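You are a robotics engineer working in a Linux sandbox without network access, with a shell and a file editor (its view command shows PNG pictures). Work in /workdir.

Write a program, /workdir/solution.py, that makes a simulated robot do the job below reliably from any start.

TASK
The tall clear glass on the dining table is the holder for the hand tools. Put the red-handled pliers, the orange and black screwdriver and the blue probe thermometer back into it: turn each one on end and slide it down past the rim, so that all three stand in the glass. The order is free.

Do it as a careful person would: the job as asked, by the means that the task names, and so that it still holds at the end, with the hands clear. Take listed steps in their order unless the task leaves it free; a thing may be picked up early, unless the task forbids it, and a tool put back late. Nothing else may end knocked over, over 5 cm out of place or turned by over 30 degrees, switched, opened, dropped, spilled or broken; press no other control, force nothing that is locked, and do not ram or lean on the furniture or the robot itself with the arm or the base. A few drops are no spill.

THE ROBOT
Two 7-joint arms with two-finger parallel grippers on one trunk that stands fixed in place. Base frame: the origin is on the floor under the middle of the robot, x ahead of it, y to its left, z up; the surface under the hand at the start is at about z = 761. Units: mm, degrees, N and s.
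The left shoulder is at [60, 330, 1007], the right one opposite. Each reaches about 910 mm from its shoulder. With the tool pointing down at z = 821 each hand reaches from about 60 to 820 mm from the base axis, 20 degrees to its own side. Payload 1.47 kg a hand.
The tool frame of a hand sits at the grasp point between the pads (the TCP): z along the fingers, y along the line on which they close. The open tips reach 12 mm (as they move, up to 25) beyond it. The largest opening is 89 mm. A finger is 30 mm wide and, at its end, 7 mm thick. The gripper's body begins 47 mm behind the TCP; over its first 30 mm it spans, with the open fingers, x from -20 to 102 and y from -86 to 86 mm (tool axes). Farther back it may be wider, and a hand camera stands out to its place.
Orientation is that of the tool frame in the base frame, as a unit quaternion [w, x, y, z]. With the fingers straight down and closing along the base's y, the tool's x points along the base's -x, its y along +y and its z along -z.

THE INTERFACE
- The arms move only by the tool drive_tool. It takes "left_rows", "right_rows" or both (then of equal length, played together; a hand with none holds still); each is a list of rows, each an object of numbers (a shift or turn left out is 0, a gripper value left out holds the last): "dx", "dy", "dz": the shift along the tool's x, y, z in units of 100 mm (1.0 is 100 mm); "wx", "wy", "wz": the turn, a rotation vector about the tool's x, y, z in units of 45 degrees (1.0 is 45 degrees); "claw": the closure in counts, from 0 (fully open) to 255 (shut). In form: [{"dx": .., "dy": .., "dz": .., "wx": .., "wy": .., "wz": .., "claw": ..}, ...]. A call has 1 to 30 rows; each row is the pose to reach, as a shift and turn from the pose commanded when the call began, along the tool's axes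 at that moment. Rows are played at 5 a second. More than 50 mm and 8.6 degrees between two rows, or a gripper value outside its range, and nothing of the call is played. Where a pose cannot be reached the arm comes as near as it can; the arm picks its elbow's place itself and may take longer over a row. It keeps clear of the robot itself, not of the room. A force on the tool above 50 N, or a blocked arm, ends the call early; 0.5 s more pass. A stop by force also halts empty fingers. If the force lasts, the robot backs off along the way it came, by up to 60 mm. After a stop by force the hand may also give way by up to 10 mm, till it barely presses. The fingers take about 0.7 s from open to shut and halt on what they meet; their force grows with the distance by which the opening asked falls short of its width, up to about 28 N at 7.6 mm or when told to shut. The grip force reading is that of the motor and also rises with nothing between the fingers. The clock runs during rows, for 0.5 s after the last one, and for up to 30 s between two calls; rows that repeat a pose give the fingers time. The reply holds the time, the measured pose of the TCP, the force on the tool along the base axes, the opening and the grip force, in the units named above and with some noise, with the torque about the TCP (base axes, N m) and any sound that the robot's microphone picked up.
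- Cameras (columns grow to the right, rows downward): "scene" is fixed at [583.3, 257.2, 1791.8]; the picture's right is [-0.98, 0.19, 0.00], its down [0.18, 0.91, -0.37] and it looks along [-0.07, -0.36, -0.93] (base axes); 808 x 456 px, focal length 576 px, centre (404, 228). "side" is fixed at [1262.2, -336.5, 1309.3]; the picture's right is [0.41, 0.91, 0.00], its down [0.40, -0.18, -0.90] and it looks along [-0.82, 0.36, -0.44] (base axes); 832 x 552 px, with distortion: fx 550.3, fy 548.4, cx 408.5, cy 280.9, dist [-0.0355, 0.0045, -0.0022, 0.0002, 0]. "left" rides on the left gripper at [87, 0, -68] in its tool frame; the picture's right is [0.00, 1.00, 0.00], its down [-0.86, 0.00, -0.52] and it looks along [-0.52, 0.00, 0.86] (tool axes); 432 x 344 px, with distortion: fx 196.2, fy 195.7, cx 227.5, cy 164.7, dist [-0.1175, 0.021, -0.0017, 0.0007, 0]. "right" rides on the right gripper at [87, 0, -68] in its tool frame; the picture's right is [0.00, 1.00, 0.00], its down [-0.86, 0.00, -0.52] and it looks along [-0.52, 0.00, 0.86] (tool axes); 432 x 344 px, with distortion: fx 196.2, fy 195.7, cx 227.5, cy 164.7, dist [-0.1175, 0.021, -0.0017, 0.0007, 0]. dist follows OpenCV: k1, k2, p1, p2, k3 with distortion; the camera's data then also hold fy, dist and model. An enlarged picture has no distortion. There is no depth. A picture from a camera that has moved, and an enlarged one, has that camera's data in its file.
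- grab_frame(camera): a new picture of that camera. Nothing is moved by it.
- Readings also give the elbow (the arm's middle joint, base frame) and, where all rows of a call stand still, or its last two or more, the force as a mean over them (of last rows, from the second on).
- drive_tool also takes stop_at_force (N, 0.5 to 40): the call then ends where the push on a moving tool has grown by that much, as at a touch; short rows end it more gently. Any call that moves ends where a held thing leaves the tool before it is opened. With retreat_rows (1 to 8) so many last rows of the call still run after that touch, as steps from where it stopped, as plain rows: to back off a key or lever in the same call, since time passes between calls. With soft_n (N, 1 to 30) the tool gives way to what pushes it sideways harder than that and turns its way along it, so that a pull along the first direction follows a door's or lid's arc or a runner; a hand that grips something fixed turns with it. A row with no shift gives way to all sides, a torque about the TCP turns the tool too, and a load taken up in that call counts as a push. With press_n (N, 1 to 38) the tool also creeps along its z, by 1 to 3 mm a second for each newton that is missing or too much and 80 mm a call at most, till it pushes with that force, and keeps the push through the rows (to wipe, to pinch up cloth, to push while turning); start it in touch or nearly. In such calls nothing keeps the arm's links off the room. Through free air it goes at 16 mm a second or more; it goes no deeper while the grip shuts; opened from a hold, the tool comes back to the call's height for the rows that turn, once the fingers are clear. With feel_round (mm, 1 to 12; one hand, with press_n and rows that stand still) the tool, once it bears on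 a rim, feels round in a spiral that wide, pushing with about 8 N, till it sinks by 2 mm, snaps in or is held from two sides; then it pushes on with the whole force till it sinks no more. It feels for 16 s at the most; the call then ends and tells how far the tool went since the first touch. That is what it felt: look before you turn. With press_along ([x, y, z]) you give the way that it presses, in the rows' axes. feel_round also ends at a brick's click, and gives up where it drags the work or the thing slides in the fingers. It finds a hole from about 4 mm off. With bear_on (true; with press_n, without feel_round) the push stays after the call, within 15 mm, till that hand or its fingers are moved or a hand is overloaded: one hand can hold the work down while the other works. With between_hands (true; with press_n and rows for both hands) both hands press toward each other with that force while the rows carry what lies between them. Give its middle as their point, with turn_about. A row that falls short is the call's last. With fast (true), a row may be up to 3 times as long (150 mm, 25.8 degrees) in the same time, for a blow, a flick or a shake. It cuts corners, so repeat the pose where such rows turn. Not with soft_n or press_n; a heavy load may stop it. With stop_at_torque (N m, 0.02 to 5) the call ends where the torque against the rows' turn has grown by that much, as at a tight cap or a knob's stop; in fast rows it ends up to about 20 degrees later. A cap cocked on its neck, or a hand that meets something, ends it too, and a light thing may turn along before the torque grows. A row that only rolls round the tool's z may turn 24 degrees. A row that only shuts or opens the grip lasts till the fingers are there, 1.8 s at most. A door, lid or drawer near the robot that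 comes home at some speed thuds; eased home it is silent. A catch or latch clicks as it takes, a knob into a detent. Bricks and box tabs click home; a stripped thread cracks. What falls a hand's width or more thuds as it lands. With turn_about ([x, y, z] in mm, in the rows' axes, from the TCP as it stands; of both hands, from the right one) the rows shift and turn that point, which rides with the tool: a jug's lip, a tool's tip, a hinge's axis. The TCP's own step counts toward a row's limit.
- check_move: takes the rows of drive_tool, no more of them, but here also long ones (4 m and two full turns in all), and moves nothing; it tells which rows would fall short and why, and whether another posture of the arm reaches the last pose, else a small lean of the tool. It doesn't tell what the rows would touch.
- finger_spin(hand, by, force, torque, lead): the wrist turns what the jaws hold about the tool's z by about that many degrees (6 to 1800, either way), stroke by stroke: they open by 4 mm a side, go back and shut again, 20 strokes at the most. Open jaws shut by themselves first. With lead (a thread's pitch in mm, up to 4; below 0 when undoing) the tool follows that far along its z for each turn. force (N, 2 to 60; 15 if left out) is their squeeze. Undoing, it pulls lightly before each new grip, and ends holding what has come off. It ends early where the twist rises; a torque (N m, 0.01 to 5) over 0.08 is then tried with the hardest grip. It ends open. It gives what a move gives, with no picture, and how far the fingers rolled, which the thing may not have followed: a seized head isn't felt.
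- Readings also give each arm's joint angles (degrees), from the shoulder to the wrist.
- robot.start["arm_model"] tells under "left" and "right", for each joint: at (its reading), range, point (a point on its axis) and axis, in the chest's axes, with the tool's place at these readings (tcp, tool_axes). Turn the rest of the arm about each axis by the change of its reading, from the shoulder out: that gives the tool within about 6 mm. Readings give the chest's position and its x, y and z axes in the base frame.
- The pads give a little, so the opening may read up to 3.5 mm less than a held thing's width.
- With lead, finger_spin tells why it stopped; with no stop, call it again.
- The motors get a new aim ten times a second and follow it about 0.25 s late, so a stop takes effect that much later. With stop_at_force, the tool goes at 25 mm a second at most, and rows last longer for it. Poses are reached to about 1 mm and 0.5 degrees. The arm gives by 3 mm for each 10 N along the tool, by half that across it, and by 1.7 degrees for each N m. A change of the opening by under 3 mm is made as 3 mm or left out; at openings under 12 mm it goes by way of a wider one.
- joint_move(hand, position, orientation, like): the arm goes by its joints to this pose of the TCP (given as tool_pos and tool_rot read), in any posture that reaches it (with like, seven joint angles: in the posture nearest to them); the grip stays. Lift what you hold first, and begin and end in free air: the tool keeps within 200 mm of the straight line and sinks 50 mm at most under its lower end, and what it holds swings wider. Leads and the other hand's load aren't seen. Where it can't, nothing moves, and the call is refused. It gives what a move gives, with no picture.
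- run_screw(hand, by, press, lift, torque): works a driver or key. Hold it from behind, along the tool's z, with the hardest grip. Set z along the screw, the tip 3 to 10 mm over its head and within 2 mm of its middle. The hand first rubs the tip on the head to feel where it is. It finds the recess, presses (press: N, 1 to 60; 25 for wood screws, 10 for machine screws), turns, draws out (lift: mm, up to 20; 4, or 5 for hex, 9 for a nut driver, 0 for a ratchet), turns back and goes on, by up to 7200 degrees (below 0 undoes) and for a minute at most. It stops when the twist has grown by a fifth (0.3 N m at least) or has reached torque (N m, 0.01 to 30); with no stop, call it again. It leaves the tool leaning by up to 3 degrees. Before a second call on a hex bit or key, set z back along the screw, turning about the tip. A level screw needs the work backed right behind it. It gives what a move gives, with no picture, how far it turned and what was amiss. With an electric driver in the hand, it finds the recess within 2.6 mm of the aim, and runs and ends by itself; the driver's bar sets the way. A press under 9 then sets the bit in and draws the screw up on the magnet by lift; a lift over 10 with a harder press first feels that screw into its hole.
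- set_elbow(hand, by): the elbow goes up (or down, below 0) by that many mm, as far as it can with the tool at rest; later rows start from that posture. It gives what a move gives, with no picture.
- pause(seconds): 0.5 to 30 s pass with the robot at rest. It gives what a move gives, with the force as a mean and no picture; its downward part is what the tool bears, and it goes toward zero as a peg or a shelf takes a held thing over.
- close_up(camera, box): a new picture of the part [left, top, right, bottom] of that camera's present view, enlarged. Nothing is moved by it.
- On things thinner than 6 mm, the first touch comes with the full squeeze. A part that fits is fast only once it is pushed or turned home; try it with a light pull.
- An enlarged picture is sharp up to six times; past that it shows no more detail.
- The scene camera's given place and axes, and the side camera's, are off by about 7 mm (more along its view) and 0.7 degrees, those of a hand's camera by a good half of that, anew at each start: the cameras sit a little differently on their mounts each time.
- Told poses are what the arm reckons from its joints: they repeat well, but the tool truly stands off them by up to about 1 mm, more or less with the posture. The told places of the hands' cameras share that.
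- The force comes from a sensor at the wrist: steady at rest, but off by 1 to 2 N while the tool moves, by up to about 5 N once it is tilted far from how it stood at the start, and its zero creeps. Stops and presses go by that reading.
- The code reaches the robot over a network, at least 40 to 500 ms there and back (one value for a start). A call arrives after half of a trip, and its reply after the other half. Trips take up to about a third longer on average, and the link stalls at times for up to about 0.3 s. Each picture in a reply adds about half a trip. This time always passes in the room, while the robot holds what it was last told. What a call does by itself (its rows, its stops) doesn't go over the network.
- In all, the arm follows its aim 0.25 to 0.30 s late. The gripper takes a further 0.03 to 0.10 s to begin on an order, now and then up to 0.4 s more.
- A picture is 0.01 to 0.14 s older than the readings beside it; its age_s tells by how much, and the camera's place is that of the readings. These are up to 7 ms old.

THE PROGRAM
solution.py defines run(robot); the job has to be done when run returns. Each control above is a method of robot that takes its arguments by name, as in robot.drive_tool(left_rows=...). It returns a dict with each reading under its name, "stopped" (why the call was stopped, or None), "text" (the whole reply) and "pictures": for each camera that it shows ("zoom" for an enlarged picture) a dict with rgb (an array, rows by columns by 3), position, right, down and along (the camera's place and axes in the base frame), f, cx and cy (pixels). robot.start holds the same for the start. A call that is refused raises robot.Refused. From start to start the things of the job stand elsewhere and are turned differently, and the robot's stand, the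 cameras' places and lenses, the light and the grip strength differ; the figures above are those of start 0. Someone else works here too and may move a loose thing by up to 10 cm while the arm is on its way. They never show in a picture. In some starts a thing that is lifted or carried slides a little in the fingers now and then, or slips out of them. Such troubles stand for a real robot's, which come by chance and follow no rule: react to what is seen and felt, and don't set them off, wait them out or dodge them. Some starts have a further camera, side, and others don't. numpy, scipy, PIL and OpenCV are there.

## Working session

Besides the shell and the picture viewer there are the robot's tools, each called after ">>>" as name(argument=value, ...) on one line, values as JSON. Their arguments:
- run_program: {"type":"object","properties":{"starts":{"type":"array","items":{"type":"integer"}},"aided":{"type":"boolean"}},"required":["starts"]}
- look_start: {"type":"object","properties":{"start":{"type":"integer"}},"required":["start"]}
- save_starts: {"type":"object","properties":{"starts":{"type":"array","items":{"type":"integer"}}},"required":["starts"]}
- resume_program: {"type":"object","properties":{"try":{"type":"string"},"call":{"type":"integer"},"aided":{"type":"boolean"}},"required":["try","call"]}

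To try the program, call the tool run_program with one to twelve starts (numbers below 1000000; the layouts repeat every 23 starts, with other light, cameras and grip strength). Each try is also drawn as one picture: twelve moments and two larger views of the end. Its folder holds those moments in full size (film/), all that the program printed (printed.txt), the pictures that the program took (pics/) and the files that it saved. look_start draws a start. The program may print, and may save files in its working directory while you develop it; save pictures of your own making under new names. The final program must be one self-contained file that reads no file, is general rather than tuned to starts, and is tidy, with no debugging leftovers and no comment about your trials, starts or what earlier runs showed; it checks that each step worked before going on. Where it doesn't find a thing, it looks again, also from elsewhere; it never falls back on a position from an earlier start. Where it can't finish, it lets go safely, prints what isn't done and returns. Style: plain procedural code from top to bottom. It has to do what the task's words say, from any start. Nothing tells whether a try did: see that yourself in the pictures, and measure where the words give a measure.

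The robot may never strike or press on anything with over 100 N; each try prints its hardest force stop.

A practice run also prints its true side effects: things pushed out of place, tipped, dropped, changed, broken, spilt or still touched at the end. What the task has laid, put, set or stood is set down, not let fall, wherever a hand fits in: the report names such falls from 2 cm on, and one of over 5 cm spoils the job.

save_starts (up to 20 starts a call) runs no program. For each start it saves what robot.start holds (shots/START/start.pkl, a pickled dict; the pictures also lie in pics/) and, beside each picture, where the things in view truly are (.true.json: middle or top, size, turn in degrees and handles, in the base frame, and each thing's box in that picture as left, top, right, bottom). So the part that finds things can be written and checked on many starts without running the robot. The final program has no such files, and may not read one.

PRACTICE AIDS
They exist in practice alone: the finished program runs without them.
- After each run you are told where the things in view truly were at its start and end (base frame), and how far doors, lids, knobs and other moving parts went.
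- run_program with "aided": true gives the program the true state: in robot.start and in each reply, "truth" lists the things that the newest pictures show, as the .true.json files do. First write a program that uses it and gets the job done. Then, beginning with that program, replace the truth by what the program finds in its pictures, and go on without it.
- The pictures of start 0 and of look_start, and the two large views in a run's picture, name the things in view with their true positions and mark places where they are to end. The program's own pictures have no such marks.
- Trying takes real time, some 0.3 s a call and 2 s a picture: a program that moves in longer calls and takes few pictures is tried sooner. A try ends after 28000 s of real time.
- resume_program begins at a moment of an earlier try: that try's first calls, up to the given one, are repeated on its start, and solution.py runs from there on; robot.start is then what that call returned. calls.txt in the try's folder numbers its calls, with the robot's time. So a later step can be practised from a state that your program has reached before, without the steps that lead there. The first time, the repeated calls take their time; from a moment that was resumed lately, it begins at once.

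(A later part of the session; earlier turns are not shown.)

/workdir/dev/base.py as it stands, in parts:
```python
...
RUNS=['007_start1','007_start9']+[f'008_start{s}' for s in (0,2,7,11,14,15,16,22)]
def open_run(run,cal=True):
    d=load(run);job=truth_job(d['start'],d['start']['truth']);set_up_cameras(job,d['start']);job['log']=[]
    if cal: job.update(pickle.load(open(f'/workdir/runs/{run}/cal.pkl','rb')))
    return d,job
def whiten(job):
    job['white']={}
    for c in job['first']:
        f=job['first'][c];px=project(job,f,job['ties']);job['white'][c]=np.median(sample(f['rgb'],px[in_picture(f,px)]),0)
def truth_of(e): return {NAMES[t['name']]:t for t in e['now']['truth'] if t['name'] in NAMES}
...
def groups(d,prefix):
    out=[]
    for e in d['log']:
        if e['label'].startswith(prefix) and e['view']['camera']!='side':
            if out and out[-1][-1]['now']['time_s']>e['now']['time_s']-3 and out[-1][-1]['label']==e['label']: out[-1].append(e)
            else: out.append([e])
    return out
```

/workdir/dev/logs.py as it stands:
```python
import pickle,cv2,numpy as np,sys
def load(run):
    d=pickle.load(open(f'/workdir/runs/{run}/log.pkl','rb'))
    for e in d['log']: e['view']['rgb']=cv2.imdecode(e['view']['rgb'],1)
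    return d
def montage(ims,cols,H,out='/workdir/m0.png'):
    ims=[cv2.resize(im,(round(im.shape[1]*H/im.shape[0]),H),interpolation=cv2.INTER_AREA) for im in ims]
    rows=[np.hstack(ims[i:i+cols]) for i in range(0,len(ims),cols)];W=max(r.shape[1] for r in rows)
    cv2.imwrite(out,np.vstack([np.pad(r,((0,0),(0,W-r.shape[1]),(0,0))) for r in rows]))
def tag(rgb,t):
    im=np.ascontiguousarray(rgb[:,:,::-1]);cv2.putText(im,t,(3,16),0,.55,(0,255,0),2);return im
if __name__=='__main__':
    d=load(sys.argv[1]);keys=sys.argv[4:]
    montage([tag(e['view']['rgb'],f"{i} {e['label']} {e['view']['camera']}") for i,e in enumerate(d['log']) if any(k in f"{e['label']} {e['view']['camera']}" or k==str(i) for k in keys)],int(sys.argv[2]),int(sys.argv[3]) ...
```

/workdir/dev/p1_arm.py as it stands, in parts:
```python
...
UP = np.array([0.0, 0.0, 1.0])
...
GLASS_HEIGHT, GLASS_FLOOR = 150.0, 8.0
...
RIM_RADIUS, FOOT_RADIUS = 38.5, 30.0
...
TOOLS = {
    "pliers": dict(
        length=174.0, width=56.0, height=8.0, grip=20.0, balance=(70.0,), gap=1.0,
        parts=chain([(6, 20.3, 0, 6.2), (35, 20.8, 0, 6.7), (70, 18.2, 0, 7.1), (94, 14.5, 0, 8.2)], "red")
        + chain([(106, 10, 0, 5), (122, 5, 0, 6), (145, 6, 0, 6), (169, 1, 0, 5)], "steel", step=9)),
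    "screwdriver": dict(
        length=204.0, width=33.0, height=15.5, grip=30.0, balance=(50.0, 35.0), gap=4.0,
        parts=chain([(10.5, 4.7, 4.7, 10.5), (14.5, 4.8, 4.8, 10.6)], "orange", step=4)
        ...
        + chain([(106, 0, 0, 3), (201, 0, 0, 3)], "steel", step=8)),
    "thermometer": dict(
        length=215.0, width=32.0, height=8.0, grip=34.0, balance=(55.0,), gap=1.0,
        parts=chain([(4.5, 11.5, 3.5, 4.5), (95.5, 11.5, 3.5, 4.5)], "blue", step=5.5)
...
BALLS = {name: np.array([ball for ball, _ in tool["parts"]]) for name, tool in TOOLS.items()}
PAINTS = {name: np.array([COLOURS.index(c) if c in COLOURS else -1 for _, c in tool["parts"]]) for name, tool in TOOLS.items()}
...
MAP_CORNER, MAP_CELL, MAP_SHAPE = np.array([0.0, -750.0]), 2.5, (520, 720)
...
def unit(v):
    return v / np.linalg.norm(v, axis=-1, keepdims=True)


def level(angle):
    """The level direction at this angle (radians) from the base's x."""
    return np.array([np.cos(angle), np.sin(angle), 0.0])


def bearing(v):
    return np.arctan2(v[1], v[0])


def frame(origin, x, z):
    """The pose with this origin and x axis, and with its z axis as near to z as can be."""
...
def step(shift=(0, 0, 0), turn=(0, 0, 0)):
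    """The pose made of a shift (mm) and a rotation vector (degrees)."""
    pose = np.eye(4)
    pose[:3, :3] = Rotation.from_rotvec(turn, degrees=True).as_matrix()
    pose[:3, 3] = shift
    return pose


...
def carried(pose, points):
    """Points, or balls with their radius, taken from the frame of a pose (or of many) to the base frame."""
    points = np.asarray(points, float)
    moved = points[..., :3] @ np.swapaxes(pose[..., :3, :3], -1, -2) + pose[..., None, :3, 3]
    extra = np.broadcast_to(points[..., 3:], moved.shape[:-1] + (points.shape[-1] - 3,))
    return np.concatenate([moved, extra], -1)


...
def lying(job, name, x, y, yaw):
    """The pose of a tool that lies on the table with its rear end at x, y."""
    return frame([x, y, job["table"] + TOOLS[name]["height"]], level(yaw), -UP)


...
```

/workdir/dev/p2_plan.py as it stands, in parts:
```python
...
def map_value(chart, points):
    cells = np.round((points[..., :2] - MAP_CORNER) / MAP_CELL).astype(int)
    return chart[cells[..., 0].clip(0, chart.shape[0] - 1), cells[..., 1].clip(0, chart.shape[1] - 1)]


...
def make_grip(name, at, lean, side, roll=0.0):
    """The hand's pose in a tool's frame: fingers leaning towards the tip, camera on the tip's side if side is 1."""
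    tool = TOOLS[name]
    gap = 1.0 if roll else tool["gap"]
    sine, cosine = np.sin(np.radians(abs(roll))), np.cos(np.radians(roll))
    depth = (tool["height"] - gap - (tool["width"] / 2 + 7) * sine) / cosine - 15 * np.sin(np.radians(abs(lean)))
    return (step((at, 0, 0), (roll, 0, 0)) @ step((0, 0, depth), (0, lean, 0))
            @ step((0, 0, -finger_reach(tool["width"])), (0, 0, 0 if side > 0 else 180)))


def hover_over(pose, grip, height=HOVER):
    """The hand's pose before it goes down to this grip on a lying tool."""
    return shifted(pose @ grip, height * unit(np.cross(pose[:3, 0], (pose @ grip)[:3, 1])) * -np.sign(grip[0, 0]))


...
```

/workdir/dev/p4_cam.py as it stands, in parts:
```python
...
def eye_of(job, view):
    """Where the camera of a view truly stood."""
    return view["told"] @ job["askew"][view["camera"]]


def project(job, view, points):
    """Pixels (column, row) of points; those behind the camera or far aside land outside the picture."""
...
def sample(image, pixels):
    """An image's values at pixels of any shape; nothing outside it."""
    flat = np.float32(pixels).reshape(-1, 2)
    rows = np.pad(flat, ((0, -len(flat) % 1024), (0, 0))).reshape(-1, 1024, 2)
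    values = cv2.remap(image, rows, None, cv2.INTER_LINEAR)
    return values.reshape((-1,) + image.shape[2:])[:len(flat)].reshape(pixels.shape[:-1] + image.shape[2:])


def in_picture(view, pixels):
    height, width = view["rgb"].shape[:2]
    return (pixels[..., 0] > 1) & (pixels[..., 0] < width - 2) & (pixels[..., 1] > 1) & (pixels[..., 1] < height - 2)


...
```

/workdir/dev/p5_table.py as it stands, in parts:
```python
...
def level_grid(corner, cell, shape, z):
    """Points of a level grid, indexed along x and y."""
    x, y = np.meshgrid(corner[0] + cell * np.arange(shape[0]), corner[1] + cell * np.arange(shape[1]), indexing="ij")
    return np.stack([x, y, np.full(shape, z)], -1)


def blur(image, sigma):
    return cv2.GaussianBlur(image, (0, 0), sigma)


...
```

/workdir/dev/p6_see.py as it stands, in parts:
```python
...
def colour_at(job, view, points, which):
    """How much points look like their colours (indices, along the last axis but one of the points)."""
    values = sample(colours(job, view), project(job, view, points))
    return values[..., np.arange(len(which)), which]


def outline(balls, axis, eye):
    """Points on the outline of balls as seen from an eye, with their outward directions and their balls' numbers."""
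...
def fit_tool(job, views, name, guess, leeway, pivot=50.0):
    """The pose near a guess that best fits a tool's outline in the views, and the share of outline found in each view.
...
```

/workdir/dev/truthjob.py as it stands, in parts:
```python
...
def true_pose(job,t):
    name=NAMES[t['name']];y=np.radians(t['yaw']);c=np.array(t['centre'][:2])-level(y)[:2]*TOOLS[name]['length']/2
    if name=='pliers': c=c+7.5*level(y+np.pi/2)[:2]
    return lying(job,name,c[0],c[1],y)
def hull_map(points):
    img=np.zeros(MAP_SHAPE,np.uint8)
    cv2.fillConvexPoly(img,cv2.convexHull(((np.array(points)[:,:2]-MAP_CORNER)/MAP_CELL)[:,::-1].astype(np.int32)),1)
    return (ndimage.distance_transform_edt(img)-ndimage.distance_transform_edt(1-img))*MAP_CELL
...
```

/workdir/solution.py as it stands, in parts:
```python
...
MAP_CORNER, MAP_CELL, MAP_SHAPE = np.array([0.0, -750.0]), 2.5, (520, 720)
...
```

View /workdir/m0.png

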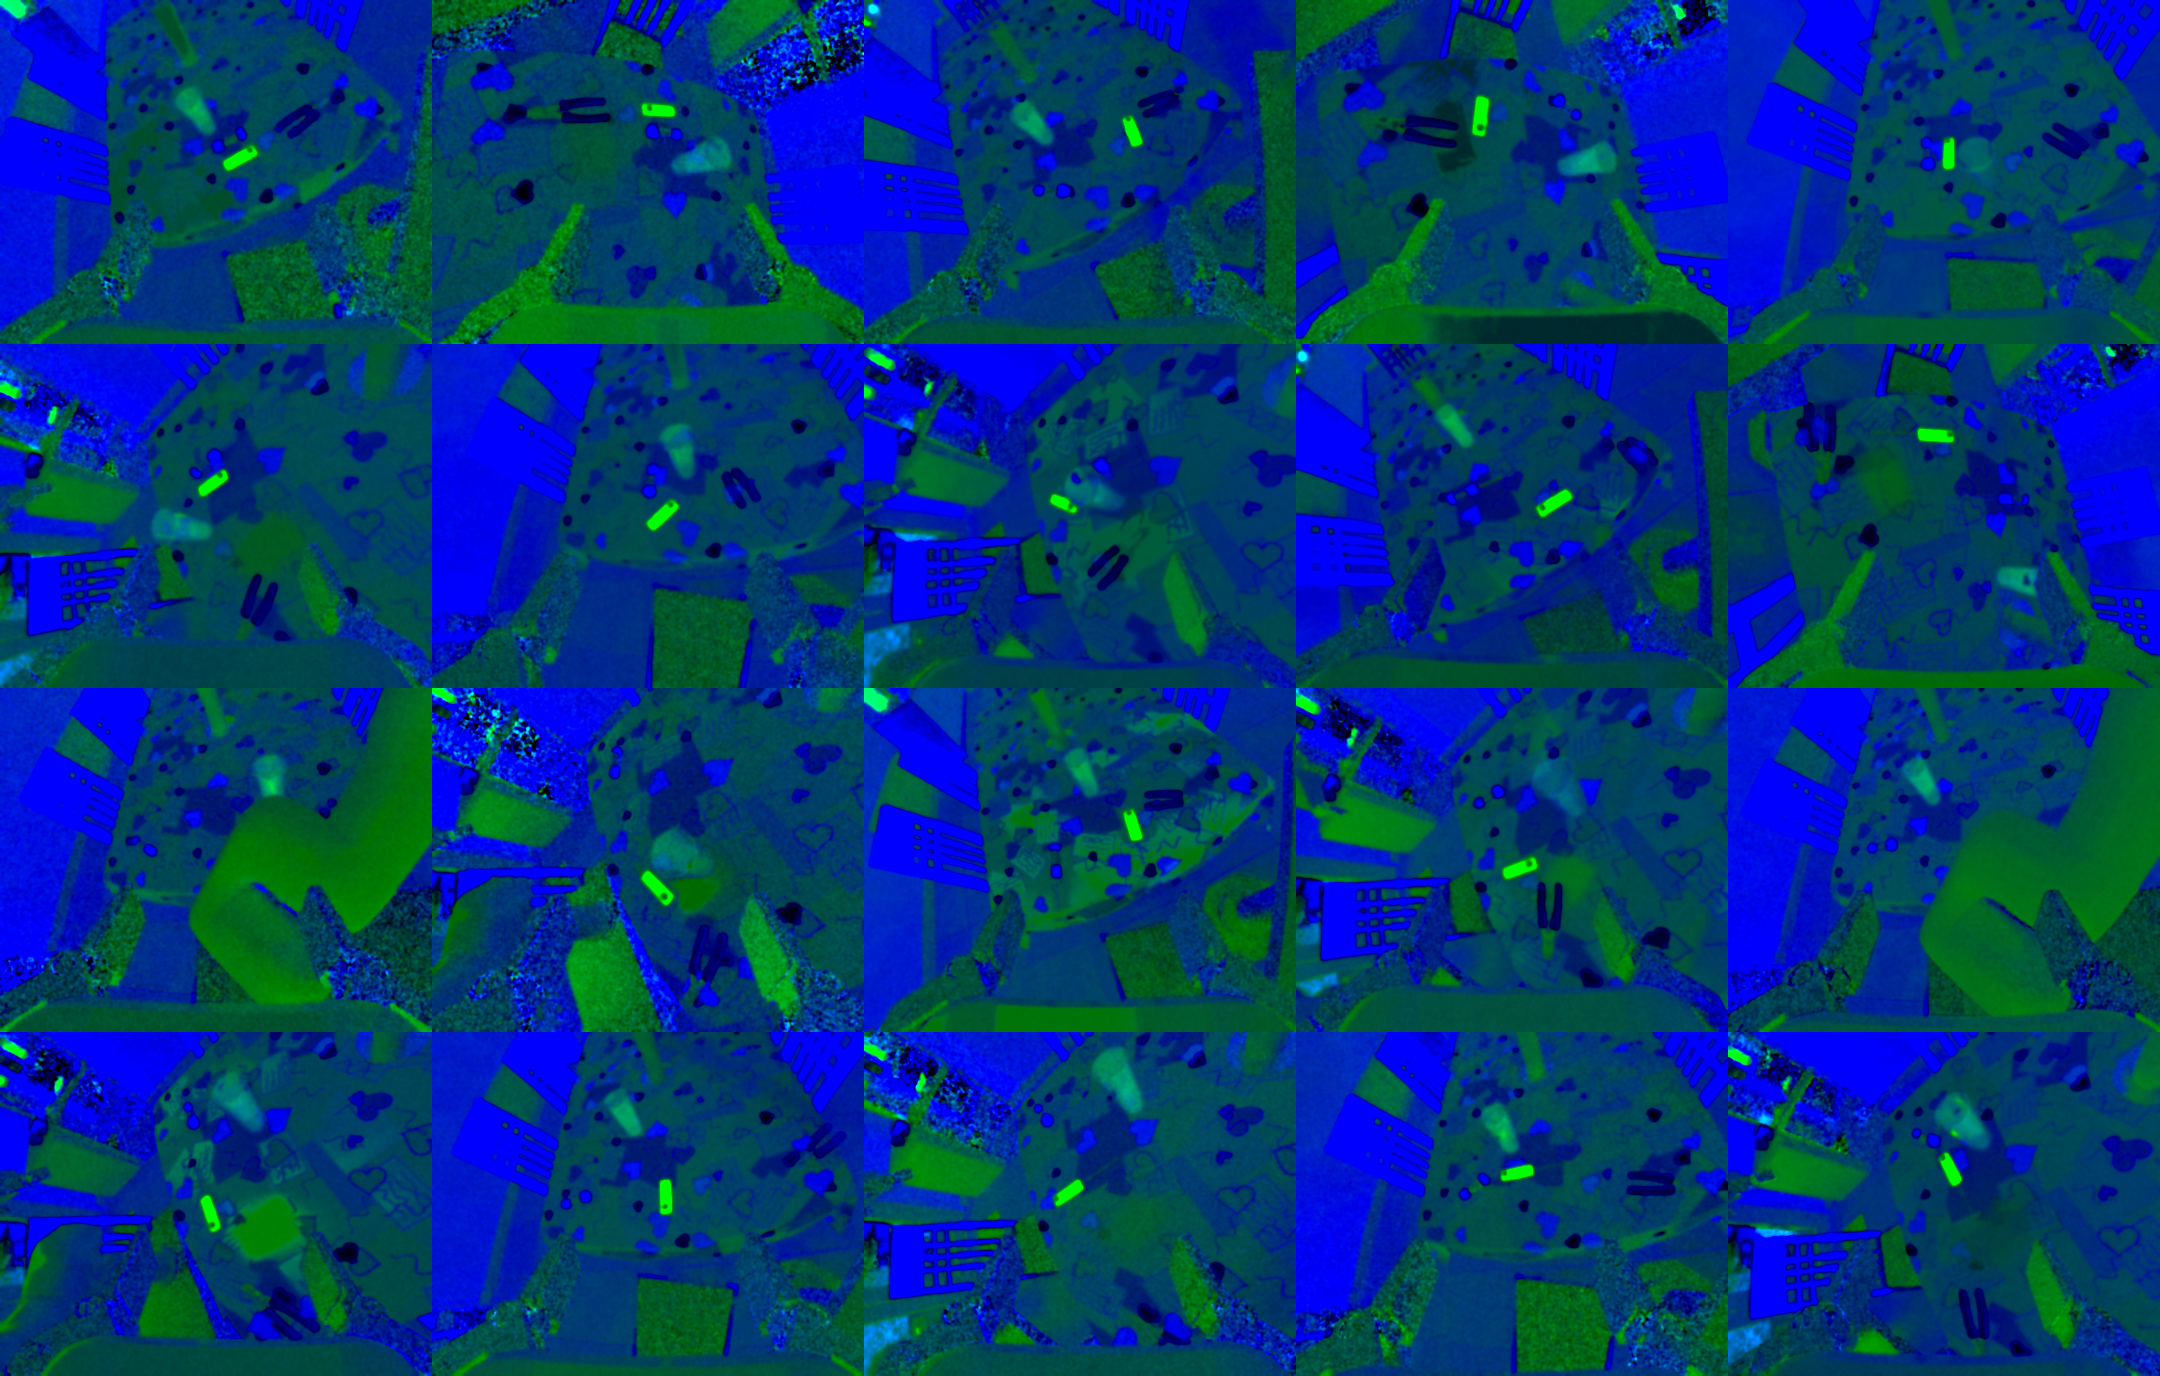

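```bash
cd /workdir/dev && python3 - <<'E'
s=open('/workdir/dev/p1_arm.py').read()
s=s.replace('length=174.0, width=56.0, height=8.0,','length=174.0, width=55.0, height=8.0, droop=-1.2,')
s=s.replace('length=204.0, width=33.0, height=15.5,','length=204.0, width=33.0, height=14.5, droop=3.3,')
s=s.replace('length=215.0, width=32.0, height=8.0,','length=215.0, width=32.0, height=8.0, droop=0.0,')
s=s.replace('''    return frame([x, y, job["table"] + TOOLS[name]["height"]], level(yaw), -UP)
''','''    return frame([x, y, job["table"] + TOOLS[name]["height"]], level(yaw), -UP) @ drooping(name)


def drooping(name):
    """How a lying tool's axis tips from the level, about its handle."""
    return step((30, 0, 0), (0, -TOOLS[name]["droop"], 0)) @ step((-30, 0, 0))
''')
open('/workdir/dev/p1_arm.py','w').write(s)
s=open('/workdir/dev/p2_plan.py').read()
s=s.replace('''    return (step((at, 0, 0), (roll, 0, 0)) @''','''    return (np.linalg.inv(drooping(name)) @ step((at, 0, 0), (roll, 0, 0)) @''')
s=s.replace('''unit(np.cross(pose[:3, 0], (pose @ grip)[:3, 1])) *''','''unit(np.cross(level(bearing(pose[:3, 0])), (pose @ grip)[:3, 1])) *''')
open('/workdir/dev/p2_plan.py','w').write(s)
E
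cat >> p6_see.py <<'E'


def likeness(job, views, name, poses):
    """For each pose and view: how much more the tool's colours show just within its outline than just without."""
    points, outward, which = outline(BALLS[name], np.array([1.0, 0, 0]), np.array([50, 0, -1000.0]))
    keep = np.flatnonzero(PAINTS[name][which] >= 0)
    keep = keep[::1 + len(keep) // 24]
    paint = PAINTS[name][which[keep]]
    inner, outer = (carried(poses, points[keep] + k * outward[keep]) for k in (-5, 7))
    return np.stack([(colour_at(job, view, inner, paint) - 0.6 * colour_at(job, view, outer, paint)).mean(-1) for view in views], -1)


def end_marks(job, views, name, pose):
    """How plainly the views show a steel shaft at a tool's front end and, on the thermometer, the button at its rear."""
    along, across = np.meshgrid(np.linspace(112, TOOLS[name]["length"] - 10, 40), np.arange(-8, 8.1, 0.5))
    shaft = carried(pose, np.stack([along, across, 0 * along], -1).reshape(-1, 3)).reshape(along.shape + (3,))
    marks = 0.0
    for view in views:
        pixels = project(job, view, shaft)
        seen = in_picture(view, pixels).all(0)
        if seen.sum() > 15:
            profile = np.median(np.log(sample(view["rgb"], pixels[:, seen]).mean(-1) + 10), 1)
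            marks += min(np.ptp(profile - ndimage.gaussian_filter1d(profile, 6)), 0.4)
        if name == "thermometer":
            rear, left, right = colour_at(job, view, carried(pose, [(13, 0, -9), (13, 12, -7), (13, -12, -7)]), [2, 2, 2])
            marks += max(min(left, right) - rear, 0)
    return marks


def find_lying(job, views, name, middle, radius):
    """The pose of a tool that lies within a radius of a point, or None if the views don't show it plainly."""
    anchor = {"pliers": (50, 19.7, 0), "screwdriver": (90, 0, 0), "thermometer": (50, 0, 0)}[name]
    count = int(radius / 2) + 1
    places = level_grid(np.array(middle[:2]) - radius, 4.0, (count, count), job["table"] + TOOLS[name]["height"]).reshape(-1, 3)
    places = places[map_value(job["area"], places) > -120]
    colour = sum(colour_at(job, view, places[:, None], PAINTS[name][:1])[:, 0] for view in views)
    places = places[np.argsort(-colour)[:min(500, (colour > 0.5 * colour.max(initial=1)).sum())]]
    if not len(places):
        return None
    turned = np.array([lying(job, name, 0, 0, yaw) for yaw in np.radians(np.arange(0, 360, 10))])
    poses = np.repeat(turned[None], len(places), 0)
    poses[..., :2, 3] += places[:, None, :2] - carried(turned, [anchor])[:, 0, :2]
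    poses = poses.reshape(-1, 4, 4)
    best = poses[likeness(job, views, name, poses).sum(1).argmax()]
    rated = []
    for guess in (best, lying(job, name, *carried(best, [(101, 0, 0)])[0, :2], bearing(-best[:3, 0]))):
        pose, shares = fit_tool(job, views, name, guess, (20, 20, 1, 2, 1, 20))
        rated.append((shares.sum() + 0.5 * end_marks(job, views, name, pose), shares.max(), pose))
    job["dbg"] = [r[:2] for r in rated], likeness(job, views, name, max(rated, key=lambda option: option[0])[2])  # DBG
    _, share, pose = max(rated, key=lambda option: option[0])
    return pose if share > 0.2 else None


# ---------------------------------------------------------------- seeing the glass

def glass_tint(job, views, places):
    """For places (x, y): how much greener the views are within a glass that stood there than beside it."""
    total = np.zeros(len(places))
    heights = np.linspace(15, 130, 8)[:, None] * UP + job["table"] * UP
    for view in views:
        red, green, blue = cv2.split(np.log(blur(np.float32(view["rgb"] / job["white"][view["camera"]]), 1.0) + 0.02))
        tint = np.clip(green - 0.6 * red - 0.4 * blue, 0, 0.08) * (green - blue > -0.12) * (green > -0.9)
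        feet = np.pad(places, ((0, 0), (0, 1)))
        across = unit(np.cross(feet - eye_of(job, view)[:3, 3], UP))
        middle, left, right = (np.mean([sample(np.float32(tint), project(job, view, (feet + k * across)[:, None] + heights))
                                        for k in sides], (0, 2)) for sides in ((-18, 0, 18), (50,), (-50,)))
        total += middle - np.maximum(left, right)
    return total / 0.08


def edge_field(job, view, point):
    """The direction of the edges at each pixel, as the cosine and sine of twice its angle, fading where they are faint."""
    per_mm = view["focal"][0] / np.linalg.norm(point - eye_of(job, view)[:3, 3])
    image = blur(np.log(np.float32(view["rgb"]) + 15), max(0.35 * per_mm, 0.7))
    down, right = np.gradient(image, axis=(0, 1))
    xx, yy, xy = (blur((a * b).sum(-1), max(0.7 * per_mm, 0.7)) for a, b in ((right, right), (down, down), (right, down)))
    return np.dstack([xx - yy, 2 * xy]) / (xx + yy + np.median(xx + yy) + 1e-9)[..., None]


def glass_edges(job, view, field, middle, shifts):
    """For shifts (x, y) from a place: how well the rim and the sides of a glass that stood there follow a view's edges."""
    foot = np.array([*middle, job["table"]])
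    sight = eye_of(job, view)[:3, 3] - foot
    angles = np.linspace(0, 2 * np.pi, 72, endpoint=False)
    ring = np.stack([level(angle) for angle in angles])
    points, tangents = [foot + GLASS_HEIGHT * UP + (RIM_RADIUS - 1.2) * ring], [np.cross(UP, ring)]
    cosine = (FOOT_RADIUS + (RIM_RADIUS - FOOT_RADIUS) * sight[2] / GLASS_HEIGHT) / np.linalg.norm(sight[:2])
    for side in (1, -1) if cosine < 0.7 else ():
        outward = level(bearing(sight) + side * np.arccos(cosine))
        points.append(foot + np.linspace(FOOT_RADIUS * outward, RIM_RADIUS * outward + GLASS_HEIGHT * UP, 22)[2:-2] - 0.7 * outward)
        tangents.append(np.tile(unit(points[-1][-1] - points[-1][0]), (18, 1)))
    points, tangents = np.vstack(points), np.vstack(tangents)
    along = unit(project(job, view, points + tangents) - project(job, view, points) + 1e-9)
    wanted = -np.stack([along[:, 0] ** 2 - along[:, 1] ** 2, 2 * along[:, 0] * along[:, 1]], -1)
    seen = sample(field, project(job, view, points + np.pad(shifts, ((0, 0), (0, 1)))[:, None]))
    return (seen * wanted).sum(-1).mean(-1)


def fit_glass(job, views, guess, radius):
    """The place within a radius of a guess where the glass's edges fit the views best, and how well in each view."""
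    fields = [edge_field(job, view, np.array([*guess, job["table"] + GLASS_HEIGHT])) for view in views]
    for cell, span in ((1.5, radius), (0.4, 2.0)):
        count = int(2 * span / cell) + 1
        shifts = level_grid((-span, -span), cell, (count, count), 0).reshape(-1, 3)[:, :2]
        fits = np.array([glass_edges(job, view, field, guess, shifts).reshape(count, count) for view, field in zip(views, fields)])
        best = ndimage.gaussian_filter(fits.sum(0), 0.8 / cell, mode="nearest").argmax()
        guess = guess + shifts[best]
    return guess, fits.max((1, 2))
E
cat >> base.py <<'E'
def chart(job): job['area']=hull_map(job['ties'])+20
E
cat > t_glass.py <<'E'
from base import *
for run in RUNS:
    d,job=open_run(run);whiten(job);chart(job);G=job['glass'].copy()
    vs=[e['view'] for e in d['log'] if e['label']=='survey' and e['view']['camera']!='scene']
    t=time.time();pl=level_grid(MAP_CORNER,7.5,(170,240),0).reshape(-1,3)[:,:2];pl=pl[map_value(job['area'],pl)>0]
    sc=glass_tint(job,vs,pl);b=pl[sc.argmax()];far=np.linalg.norm(pl-G,axis=1)>60
    o=f"{run} coarse {b-G} {sc.max():.2f} next {sc[far].max():.2f} {time.time()-t:.1f}s"
    t=time.time();p,f=fit_glass(job,vs,b,20);o+=f" | survey {p-G} {np.int32(f*100)}"
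    vs=[e['view'] for e in d['log'] if e['label']=='glass' and e['view']['camera']!='side'][::2]
    t=time.time();p,f=fit_glass(job,vs,b,20);o+=f" | close {p-G} {np.int32(f*100)} {time.time()-t:.1f}s"
    p,f=fit_glass(job,vs,b+[45,-30],20);o+=f" false {np.int32(f*100)}"
    print(o)
    o=''
    for g in groups(d,'staged')+groups(d,'above')+groups(d,'released'):
        Gt=np.array([t['centre'][:2] for e in g for t in e['now']['truth'] if t['name']=='pint glass'][-1])
        p,f=fit_glass(job,[e['view'] for e in g],Gt+[3,-4],20);o+=f" {g[0]['label'][:2]}{p-Gt}{np.int32(f*100)}"
    print('   ',o)
E
python3 t_glass.py
```

```text
007_start1 coarse [-4.  -1.5] 2.72 next 0.28 0.1s | survey [-1.5  1. ] [49 49 51 56] | close [-1.1  0.6] [79 73 75] 0.1s false [35  8 19]
     st[-0.9  0.7][23 50 80] st[-1.6  1.5][42 17 78] st[-2.8  1.9][40 -5 74] ab[1.5 0.4][27 43 57] ab[-1.2  2.6][41  0 51] ab[-3.1  3.8][27  0 40] re[-1.6  1.5][74 56 39] re[-1.6  1.9][70 35 61] re[0.  1.8][38 39]
007_start9 coarse [8.  1.5] 2.77 next 0.49 0.1s | survey [ 0.7 -0.5] [41 50 41 57] | close [ 1.1 -0.5] [87 74 69] 0.1s false [24 22  4]
     st[ 1.4 -0.3][52 28 81] st[ 1.  -1.5][50  0 73] st[ 0.6 -1.1][50 34 64] ab[ 0.9 -1.2][36  5 64] ab[ 1.7 -0.8][44  0 49] ab[ 2.9 -0.8][41 31 54] re[ 1.  -1.5][72 46 59] re[ 1.  -1.5][65 22 60] re[ 1.4 -0.7][56 45 47]
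008_start0 coarse [ 4.  -0.5] 1.88 next 0.29 0.1s | survey [-0.2  0.9] [44 48 47 64] | close [-0.3  0.5] [82 71 64] 0.1s false [20 17 15]
     st[0.6 0.8][72  4 79] st[-0.5  0.7][ 1 63 79] st[-0.5  0.8][-2 52 73] ab[0.2 1.1][68  3 85] ab[-0.5  1.1][ 0 44 76] ab[-0.5  0.7][ 0 40 72] re[-0.1  0.8][77 59 66] re[0.3 1.1][73 61 49] re[0.2 1.5][67 63 40]
008_start2 coarse [-2.  5.] 1.99 next 0.29 0.1s | survey [0.5 0.4] [50 54 32 51] | close [ 0.9 -0.4] [78 76 59] 0.1s false [19  0  7]
     st[1. 0.][20 57 82] st[0.6 0. ][10 34 77] st[0.2 0. ][ 0 43 76] ab[ 1.4 -0.4][39 46 62] ab[1.  0.4][ 0 33 72] ab[0.2 0. ][ 0 43 81] re[0.2 0. ][76 51 45] re[1. 0.][76 58 30] re[1. 0.][75 58  9]
008_start7 coarse [-0.5 -3. ] 2.58 next 0.80 0.1s | survey [ 0.9 -2. ] [21 43 42 27] | close [-1.  -1.6] [86 34 68] 0.1s false [15  8 20]
     st[-1.3 -1.9][51 31 87] st[-1.6 -2.3][46 44 80] st[-2.  -0.7][42 38 71] ab[ 1.4 -3.4][45 19 53] ab[-0.9 -2.2][54 55 44] ab[-2.  -1.1][41 61 54] re[-1.6 -1.9][79 52 62] re[-2.  -1.5][71 51 58] re[-2.  -1.9][57 50 51]
008_start11 coarse [-5.5  4.5] 2.54 next 0.47 0.1s | survey [-3.   2.1] [34 59 26 36] | close [-0.4  0.6] [81 70 61] 0.1s false [23 -4 20]
     st[0.3 0.4][41 31 76] st[-0.1  1.1][ 0 42 66] ab[-0.5  0.8][41 25 66] ab[-0.1  1.5][ 0 35 63] re[-0.9  0.7][67 58 65] re[0.3 0. ][67 46 17]
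008_start14 coarse [ 1. -5.] 2.06 next 0.28 0.1s | survey [-0.6 -3.3] [24 39 43 46] | close [-1.  -1.7] [79 77 70] 0.1s false [14 23 10]
     st[-0.5 -1.5][64 43 78] st[-1.6 -1.9][ 0 32 74] st[-0.9 -2.3][36  0 74] ab[ 0.3 -2.3][49  3 65] ab[-2.1 -1.5][ 0 33 67] ab[-0.1 -1.9][38  0 69] re[-0.9 -2.2][75 45 64] re[-0.1 -1.5][75 49 13] re[-1.6 -2.3][66 17 50]
008_start15 coarse [1.5 2. ] 2.74 next 0.33 0.1s | survey [-3.9 -0.8] [42 46 46 54] | close [-1.6 -1.5] [89 67 66] 0.1s false [28 11 18]
     st[-0.8 -0.7][ 0 48 87] st[-0.9 -1.1][ 0 39 78] st[-0.1 -2.3][16 30 63] ab[-1.6 -0.7][ 0 41 69] ab[-0.5 -1.1][ 0 34 69] ab[-0.5 -2.3][ 0 28 57] re[-0.9 -1.1][78 59 13] re[-0.5 -1.5][62 49 27] re[-0.5 -1.5][53 50 32]
008_start16 coarse [ 1. -4.] 3.21 next 0.32 0.1s | survey [ 2.  -1.1] [52 45 38 52] | close [ 1.3 -2.3] [85 78 65] 0.1s false [26  2 23]
     st[ 1.8 -2.2][53  0 83] st[ 1.4 -1.9][50  0 84] st[ 1.  -1.5][62  0 68] ab[ 1.  -2.6][48  0 61] ab[ 2.5 -2.3][41  0 41] ab[ 1.4 -2.2][51  0 53] re[ 2.1 -1.9][82 31 65] re[ 1.  -1.5][68 36 60] re[ 1.  -1.5][68 30 60]
008_start22 coarse [2.  0.5] 2.80 next 0.29 0.1s | survey [1.1 0.7] [38 59 37 49] | close [1.5 0.8] [79 69 67] 0.1s false [ 7 13 14]
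     st[1.4 0.7][25 47 78] st[1.4 1.1][ 0 39 78] st[1.  1.5][ 0 30 67] ab[2.5 0.4][24 42 49] ab[1.4 1.9][ 0 40 75] ab[1.4 1.9][ 0 28 62] re[1.4 0.8][73 55 42] re[1.4 1.1][63 46 12] re[1.8 1.1][52 39  7]
```

```bash
cd /workdir/dev && cat > t_find.py <<'E'
from base import *
def rep(P,T,job):
    if P is None: return 'NONE '+str(np.int32(np.array(job.get('dbg',[[0]])[0])*100).tolist())
    D=np.linalg.inv(T)@P;e=np.linalg.norm((D@[50,0,0,1])[:2]-[50,0]);a=np.degrees(bearing(D[:3,0]))
    r=job['dbg'][0]
    return f"{'BAD ' if e>5 or abs(a)>3 else ''}{e:.1f} {a:.0f} m{abs(r[0][0]-r[1][0]):.2f} s{max(r)[1]:.2f} l{job['dbg'][1].max():.2f}"
for run in RUNS:
    d,job=open_run(run);whiten(job);chart(job)
    vs=[e['view'] for e in d['log'] if e['label']=='survey'];t=time.time()
    print(run,'survey',' | '.join(rep(find_lying(job,vs,n,(650,150),800),job['tools'][n],job) for n in TOOLS),'%.1fs'%(time.time()-t))
    o=[];f=[]
    for g in groups(d,'hover'):
        name=g[0]['label'].split()[1]
        if name not in truth_of(g[0]): continue
        T=true_pose(job,truth_of(g[0])[name])
        o.append(name[0]+' '+rep(find_lying(job,[g[0]['view']],name,T[:3,3]+[30,-40,0],160),T,job))
    print('    own',' | '.join(o))
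    last=[e['view'] for e in d['log'] if e['label'].startswith(('table','released')) and e['view']['camera']!='side'][-4:]
    for n in TOOLS:
        P=find_lying(job,last,n,(650,150),800);f.append('-' if P is None else f"{n[0]} d{np.linalg.norm(P[:2,3]-job['glass']):.0f} s{max(job['dbg'][0])[1]:.2f} l{job['dbg'][1].max():.2f}")
    print('    false',f)
E
python3 t_find.py
```

```text
007_start1 survey 1.1 -0 m2.43 s0.98 l1.00 | 2.1 0 m0.92 s0.46 l0.84 | 1.2 0 m1.47 s0.96 l1.00 0.8s
    own p 1.3 -0 m0.64 s1.00 l1.00 | s 1.7 0 m0.55 s0.64 l0.90 | s 2.1 -1 m0.55 s0.69 l0.94 | t 2.1 0 m0.68 s0.97 l1.00
    false ['-', 's d96 s0.35 l0.45', 't d183 s0.75 l0.88']
007_start9 survey 2.1 0 m2.93 s0.97 l1.00 | 1.3 1 m1.65 s0.71 l0.98 | 1.1 -0 m1.65 s0.88 l0.97 0.8s
    own p 0.9 0 m0.54 s1.00 l1.00 | s 1.1 1 m0.43 s0.61 l0.88 | t 1.8 0 m0.68 s0.96 l1.00
    false ['p d275 s0.28 l0.43', '-', 't d208 s0.72 l0.92']
008_start0 survey 4.0 -1 m2.63 s1.00 l1.00 | 1.0 0 m0.84 s0.65 l0.98 | 1.0 -0 m0.95 s1.00 l1.00 0.7s
    own p 1.7 -1 m0.59 s1.00 l1.00 | s 1.8 0 m0.48 s0.62 l0.89 | t 2.2 -0 m0.64 s0.95 l1.00 | t 1.8 -0 m0.64 s1.00 l1.00
    false ['-', 's d67 s0.22 l0.36', 't d390 s0.41 l0.63']
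008_start2 survey 4.3 -0 m2.36 s0.93 l1.00 | 0.9 1 m1.00 s0.70 l1.00 | 0.6 -0 m1.11 s0.94 l0.99 0.7s
    own p 1.9 -0 m0.60 s0.99 l1.00 | s 1.9 1 m0.50 s0.65 l0.83 | t 0.8 1 m0.67 s0.94 l0.99
    false ['p d65 s0.20 l0.22', '-', 't d76 s0.93 l0.99']
008_start7 survey 3.3 0 m2.27 s0.93 l1.00 | 1.4 0 m1.42 s0.70 l0.99 | 0.8 -1 m1.40 s0.84 l0.97 0.9s
    own p 0.8 0 m0.52 s0.96 l0.97 | s 2.0 -0 m0.56 s0.72 l0.98 | s 2.8 0 m0.50 s0.63 l0.72 | t 2.0 0 m0.73 s1.00 l1.00
    false ['-', '-', 't d420 s0.84 l0.97']
008_start11 survey 3.2 -0 m1.90 s0.90 l0.99 | 4.0 -0 m0.67 s0.31 l0.80 | 1.8 0 m1.59 s0.98 l1.00 0.6s
    own p 0.8 -0 m0.57 s0.92 l0.98 | s 1.0 -0 m0.40 s0.65 l0.95 | s 0.2 0 m0.36 s0.65 l0.92 | t 3.1 -0 m0.69 s0.95 l1.00
    false ['p d78 s0.29 l0.33', '-', 't d111 s0.98 l1.00']
008_start14 survey 4.2 0 m2.25 s0.94 l1.00 | 1.5 -0 m0.97 s0.72 l1.00 | 1.8 -0 m1.60 s0.95 l1.00 0.6s
    own p 3.1 -0 m0.61 s0.97 l1.00 | s 1.1 -0 m0.46 s0.62 l0.84 | s 1.1 1 m0.42 s0.60 l0.90 | t 1.7 -0 m0.70 s0.97 l1.00
    false ['-', '-', 't d417 s0.41 l0.66']
008_start15 survey 3.1 -1 m1.48 s0.80 l0.86 | 2.0 0 m1.02 s0.61 l0.94 | 1.8 -0 m0.63 s0.88 l0.93 0.7s
    own p 2.9 -0 m0.60 s0.93 l0.97 | s 1.1 1 m0.53 s0.69 l0.91 | s 1.2 -1 m0.54 s0.67 l0.87 | t 1.1 0 m0.68 s0.96 l1.00
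    false ['-', '-', 't d248 s0.37 l0.66']
008_start16 survey 1.2 -0 m1.29 s0.95 l1.00 | 2.6 1 m1.14 s0.60 l0.95 | 0.6 0 m1.62 s0.91 l0.96 0.6s
    own p 1.0 -0 m0.57 s1.00 l1.00 | s 1.5 0 m0.57 s0.68 l0.95 | s 1.8 1 m0.49 s0.68 l0.95 | t 1.5 0 m0.63 s0.96 l0.99
    false ['-', '-', 't d156 s0.55 l0.75']
008_start22 survey 1.1 -0 m2.37 s0.94 l1.00 | 2.3 0 m0.47 s0.50 l0.88 | 1.3 0 m0.96 s0.77 l0.97 0.6s
    own p 1.9 -0 m0.55 s1.00 l1.00 | s 1.2 1 m0.39 s0.54 l0.80 | s 1.6 1 m0.50 s0.66 l0.93 | t 2.7 0 m0.69 s0.92 l1.00 | t 2.5 -1 m0.70 s0.94 l1.00
    false ['p d86 s0.23 l0.38', '-', 't d454 s0.35 l0.63']
```

```bash
cd /workdir/dev && cat > t_map.py <<'E'
from base import *
ims=[]
for run in RUNS[:8]:
    d,job=open_run(run);whiten(job)
    vs=[e['view'] for e in d['log'] if e['label']=='survey']
    P=level_grid(MAP_CORNER,MAP_CELL,MAP_SHAPE,job['table'])
    st=np.array([np.where(in_picture(v,project(job,v,P))[...,None],sample(v['rgb'],project(job,v,P)),np.nan) for v in vs])
    im=np.ascontiguousarray(np.nan_to_num(np.nanmedian(st,0)).astype(np.uint8)[:,:,::-1])
    c=np.round((job['ties'][:,:2]-MAP_CORNER)/MAP_CELL/16).astype(int)
    cnt={}
    for k,p in zip(map(tuple,c),job['ties']): cnt.setdefault(k,[]).append(p)
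    for k,ps in cnt.items():
        p=(np.mean(ps,0)[:2]-MAP_CORNER)/MAP_CELL;cv2.circle(im,(int(p[1]),int(p[0])),int(1.5+len(ps)**.5),(0,160,0) if len(ps)>1 else (0,0,255),-1)
    ims.append(im[::-1,::-1])
montage(ims,3,520)
E
python3 t_map.py 2>/dev/null
```

```text
(no output)
```

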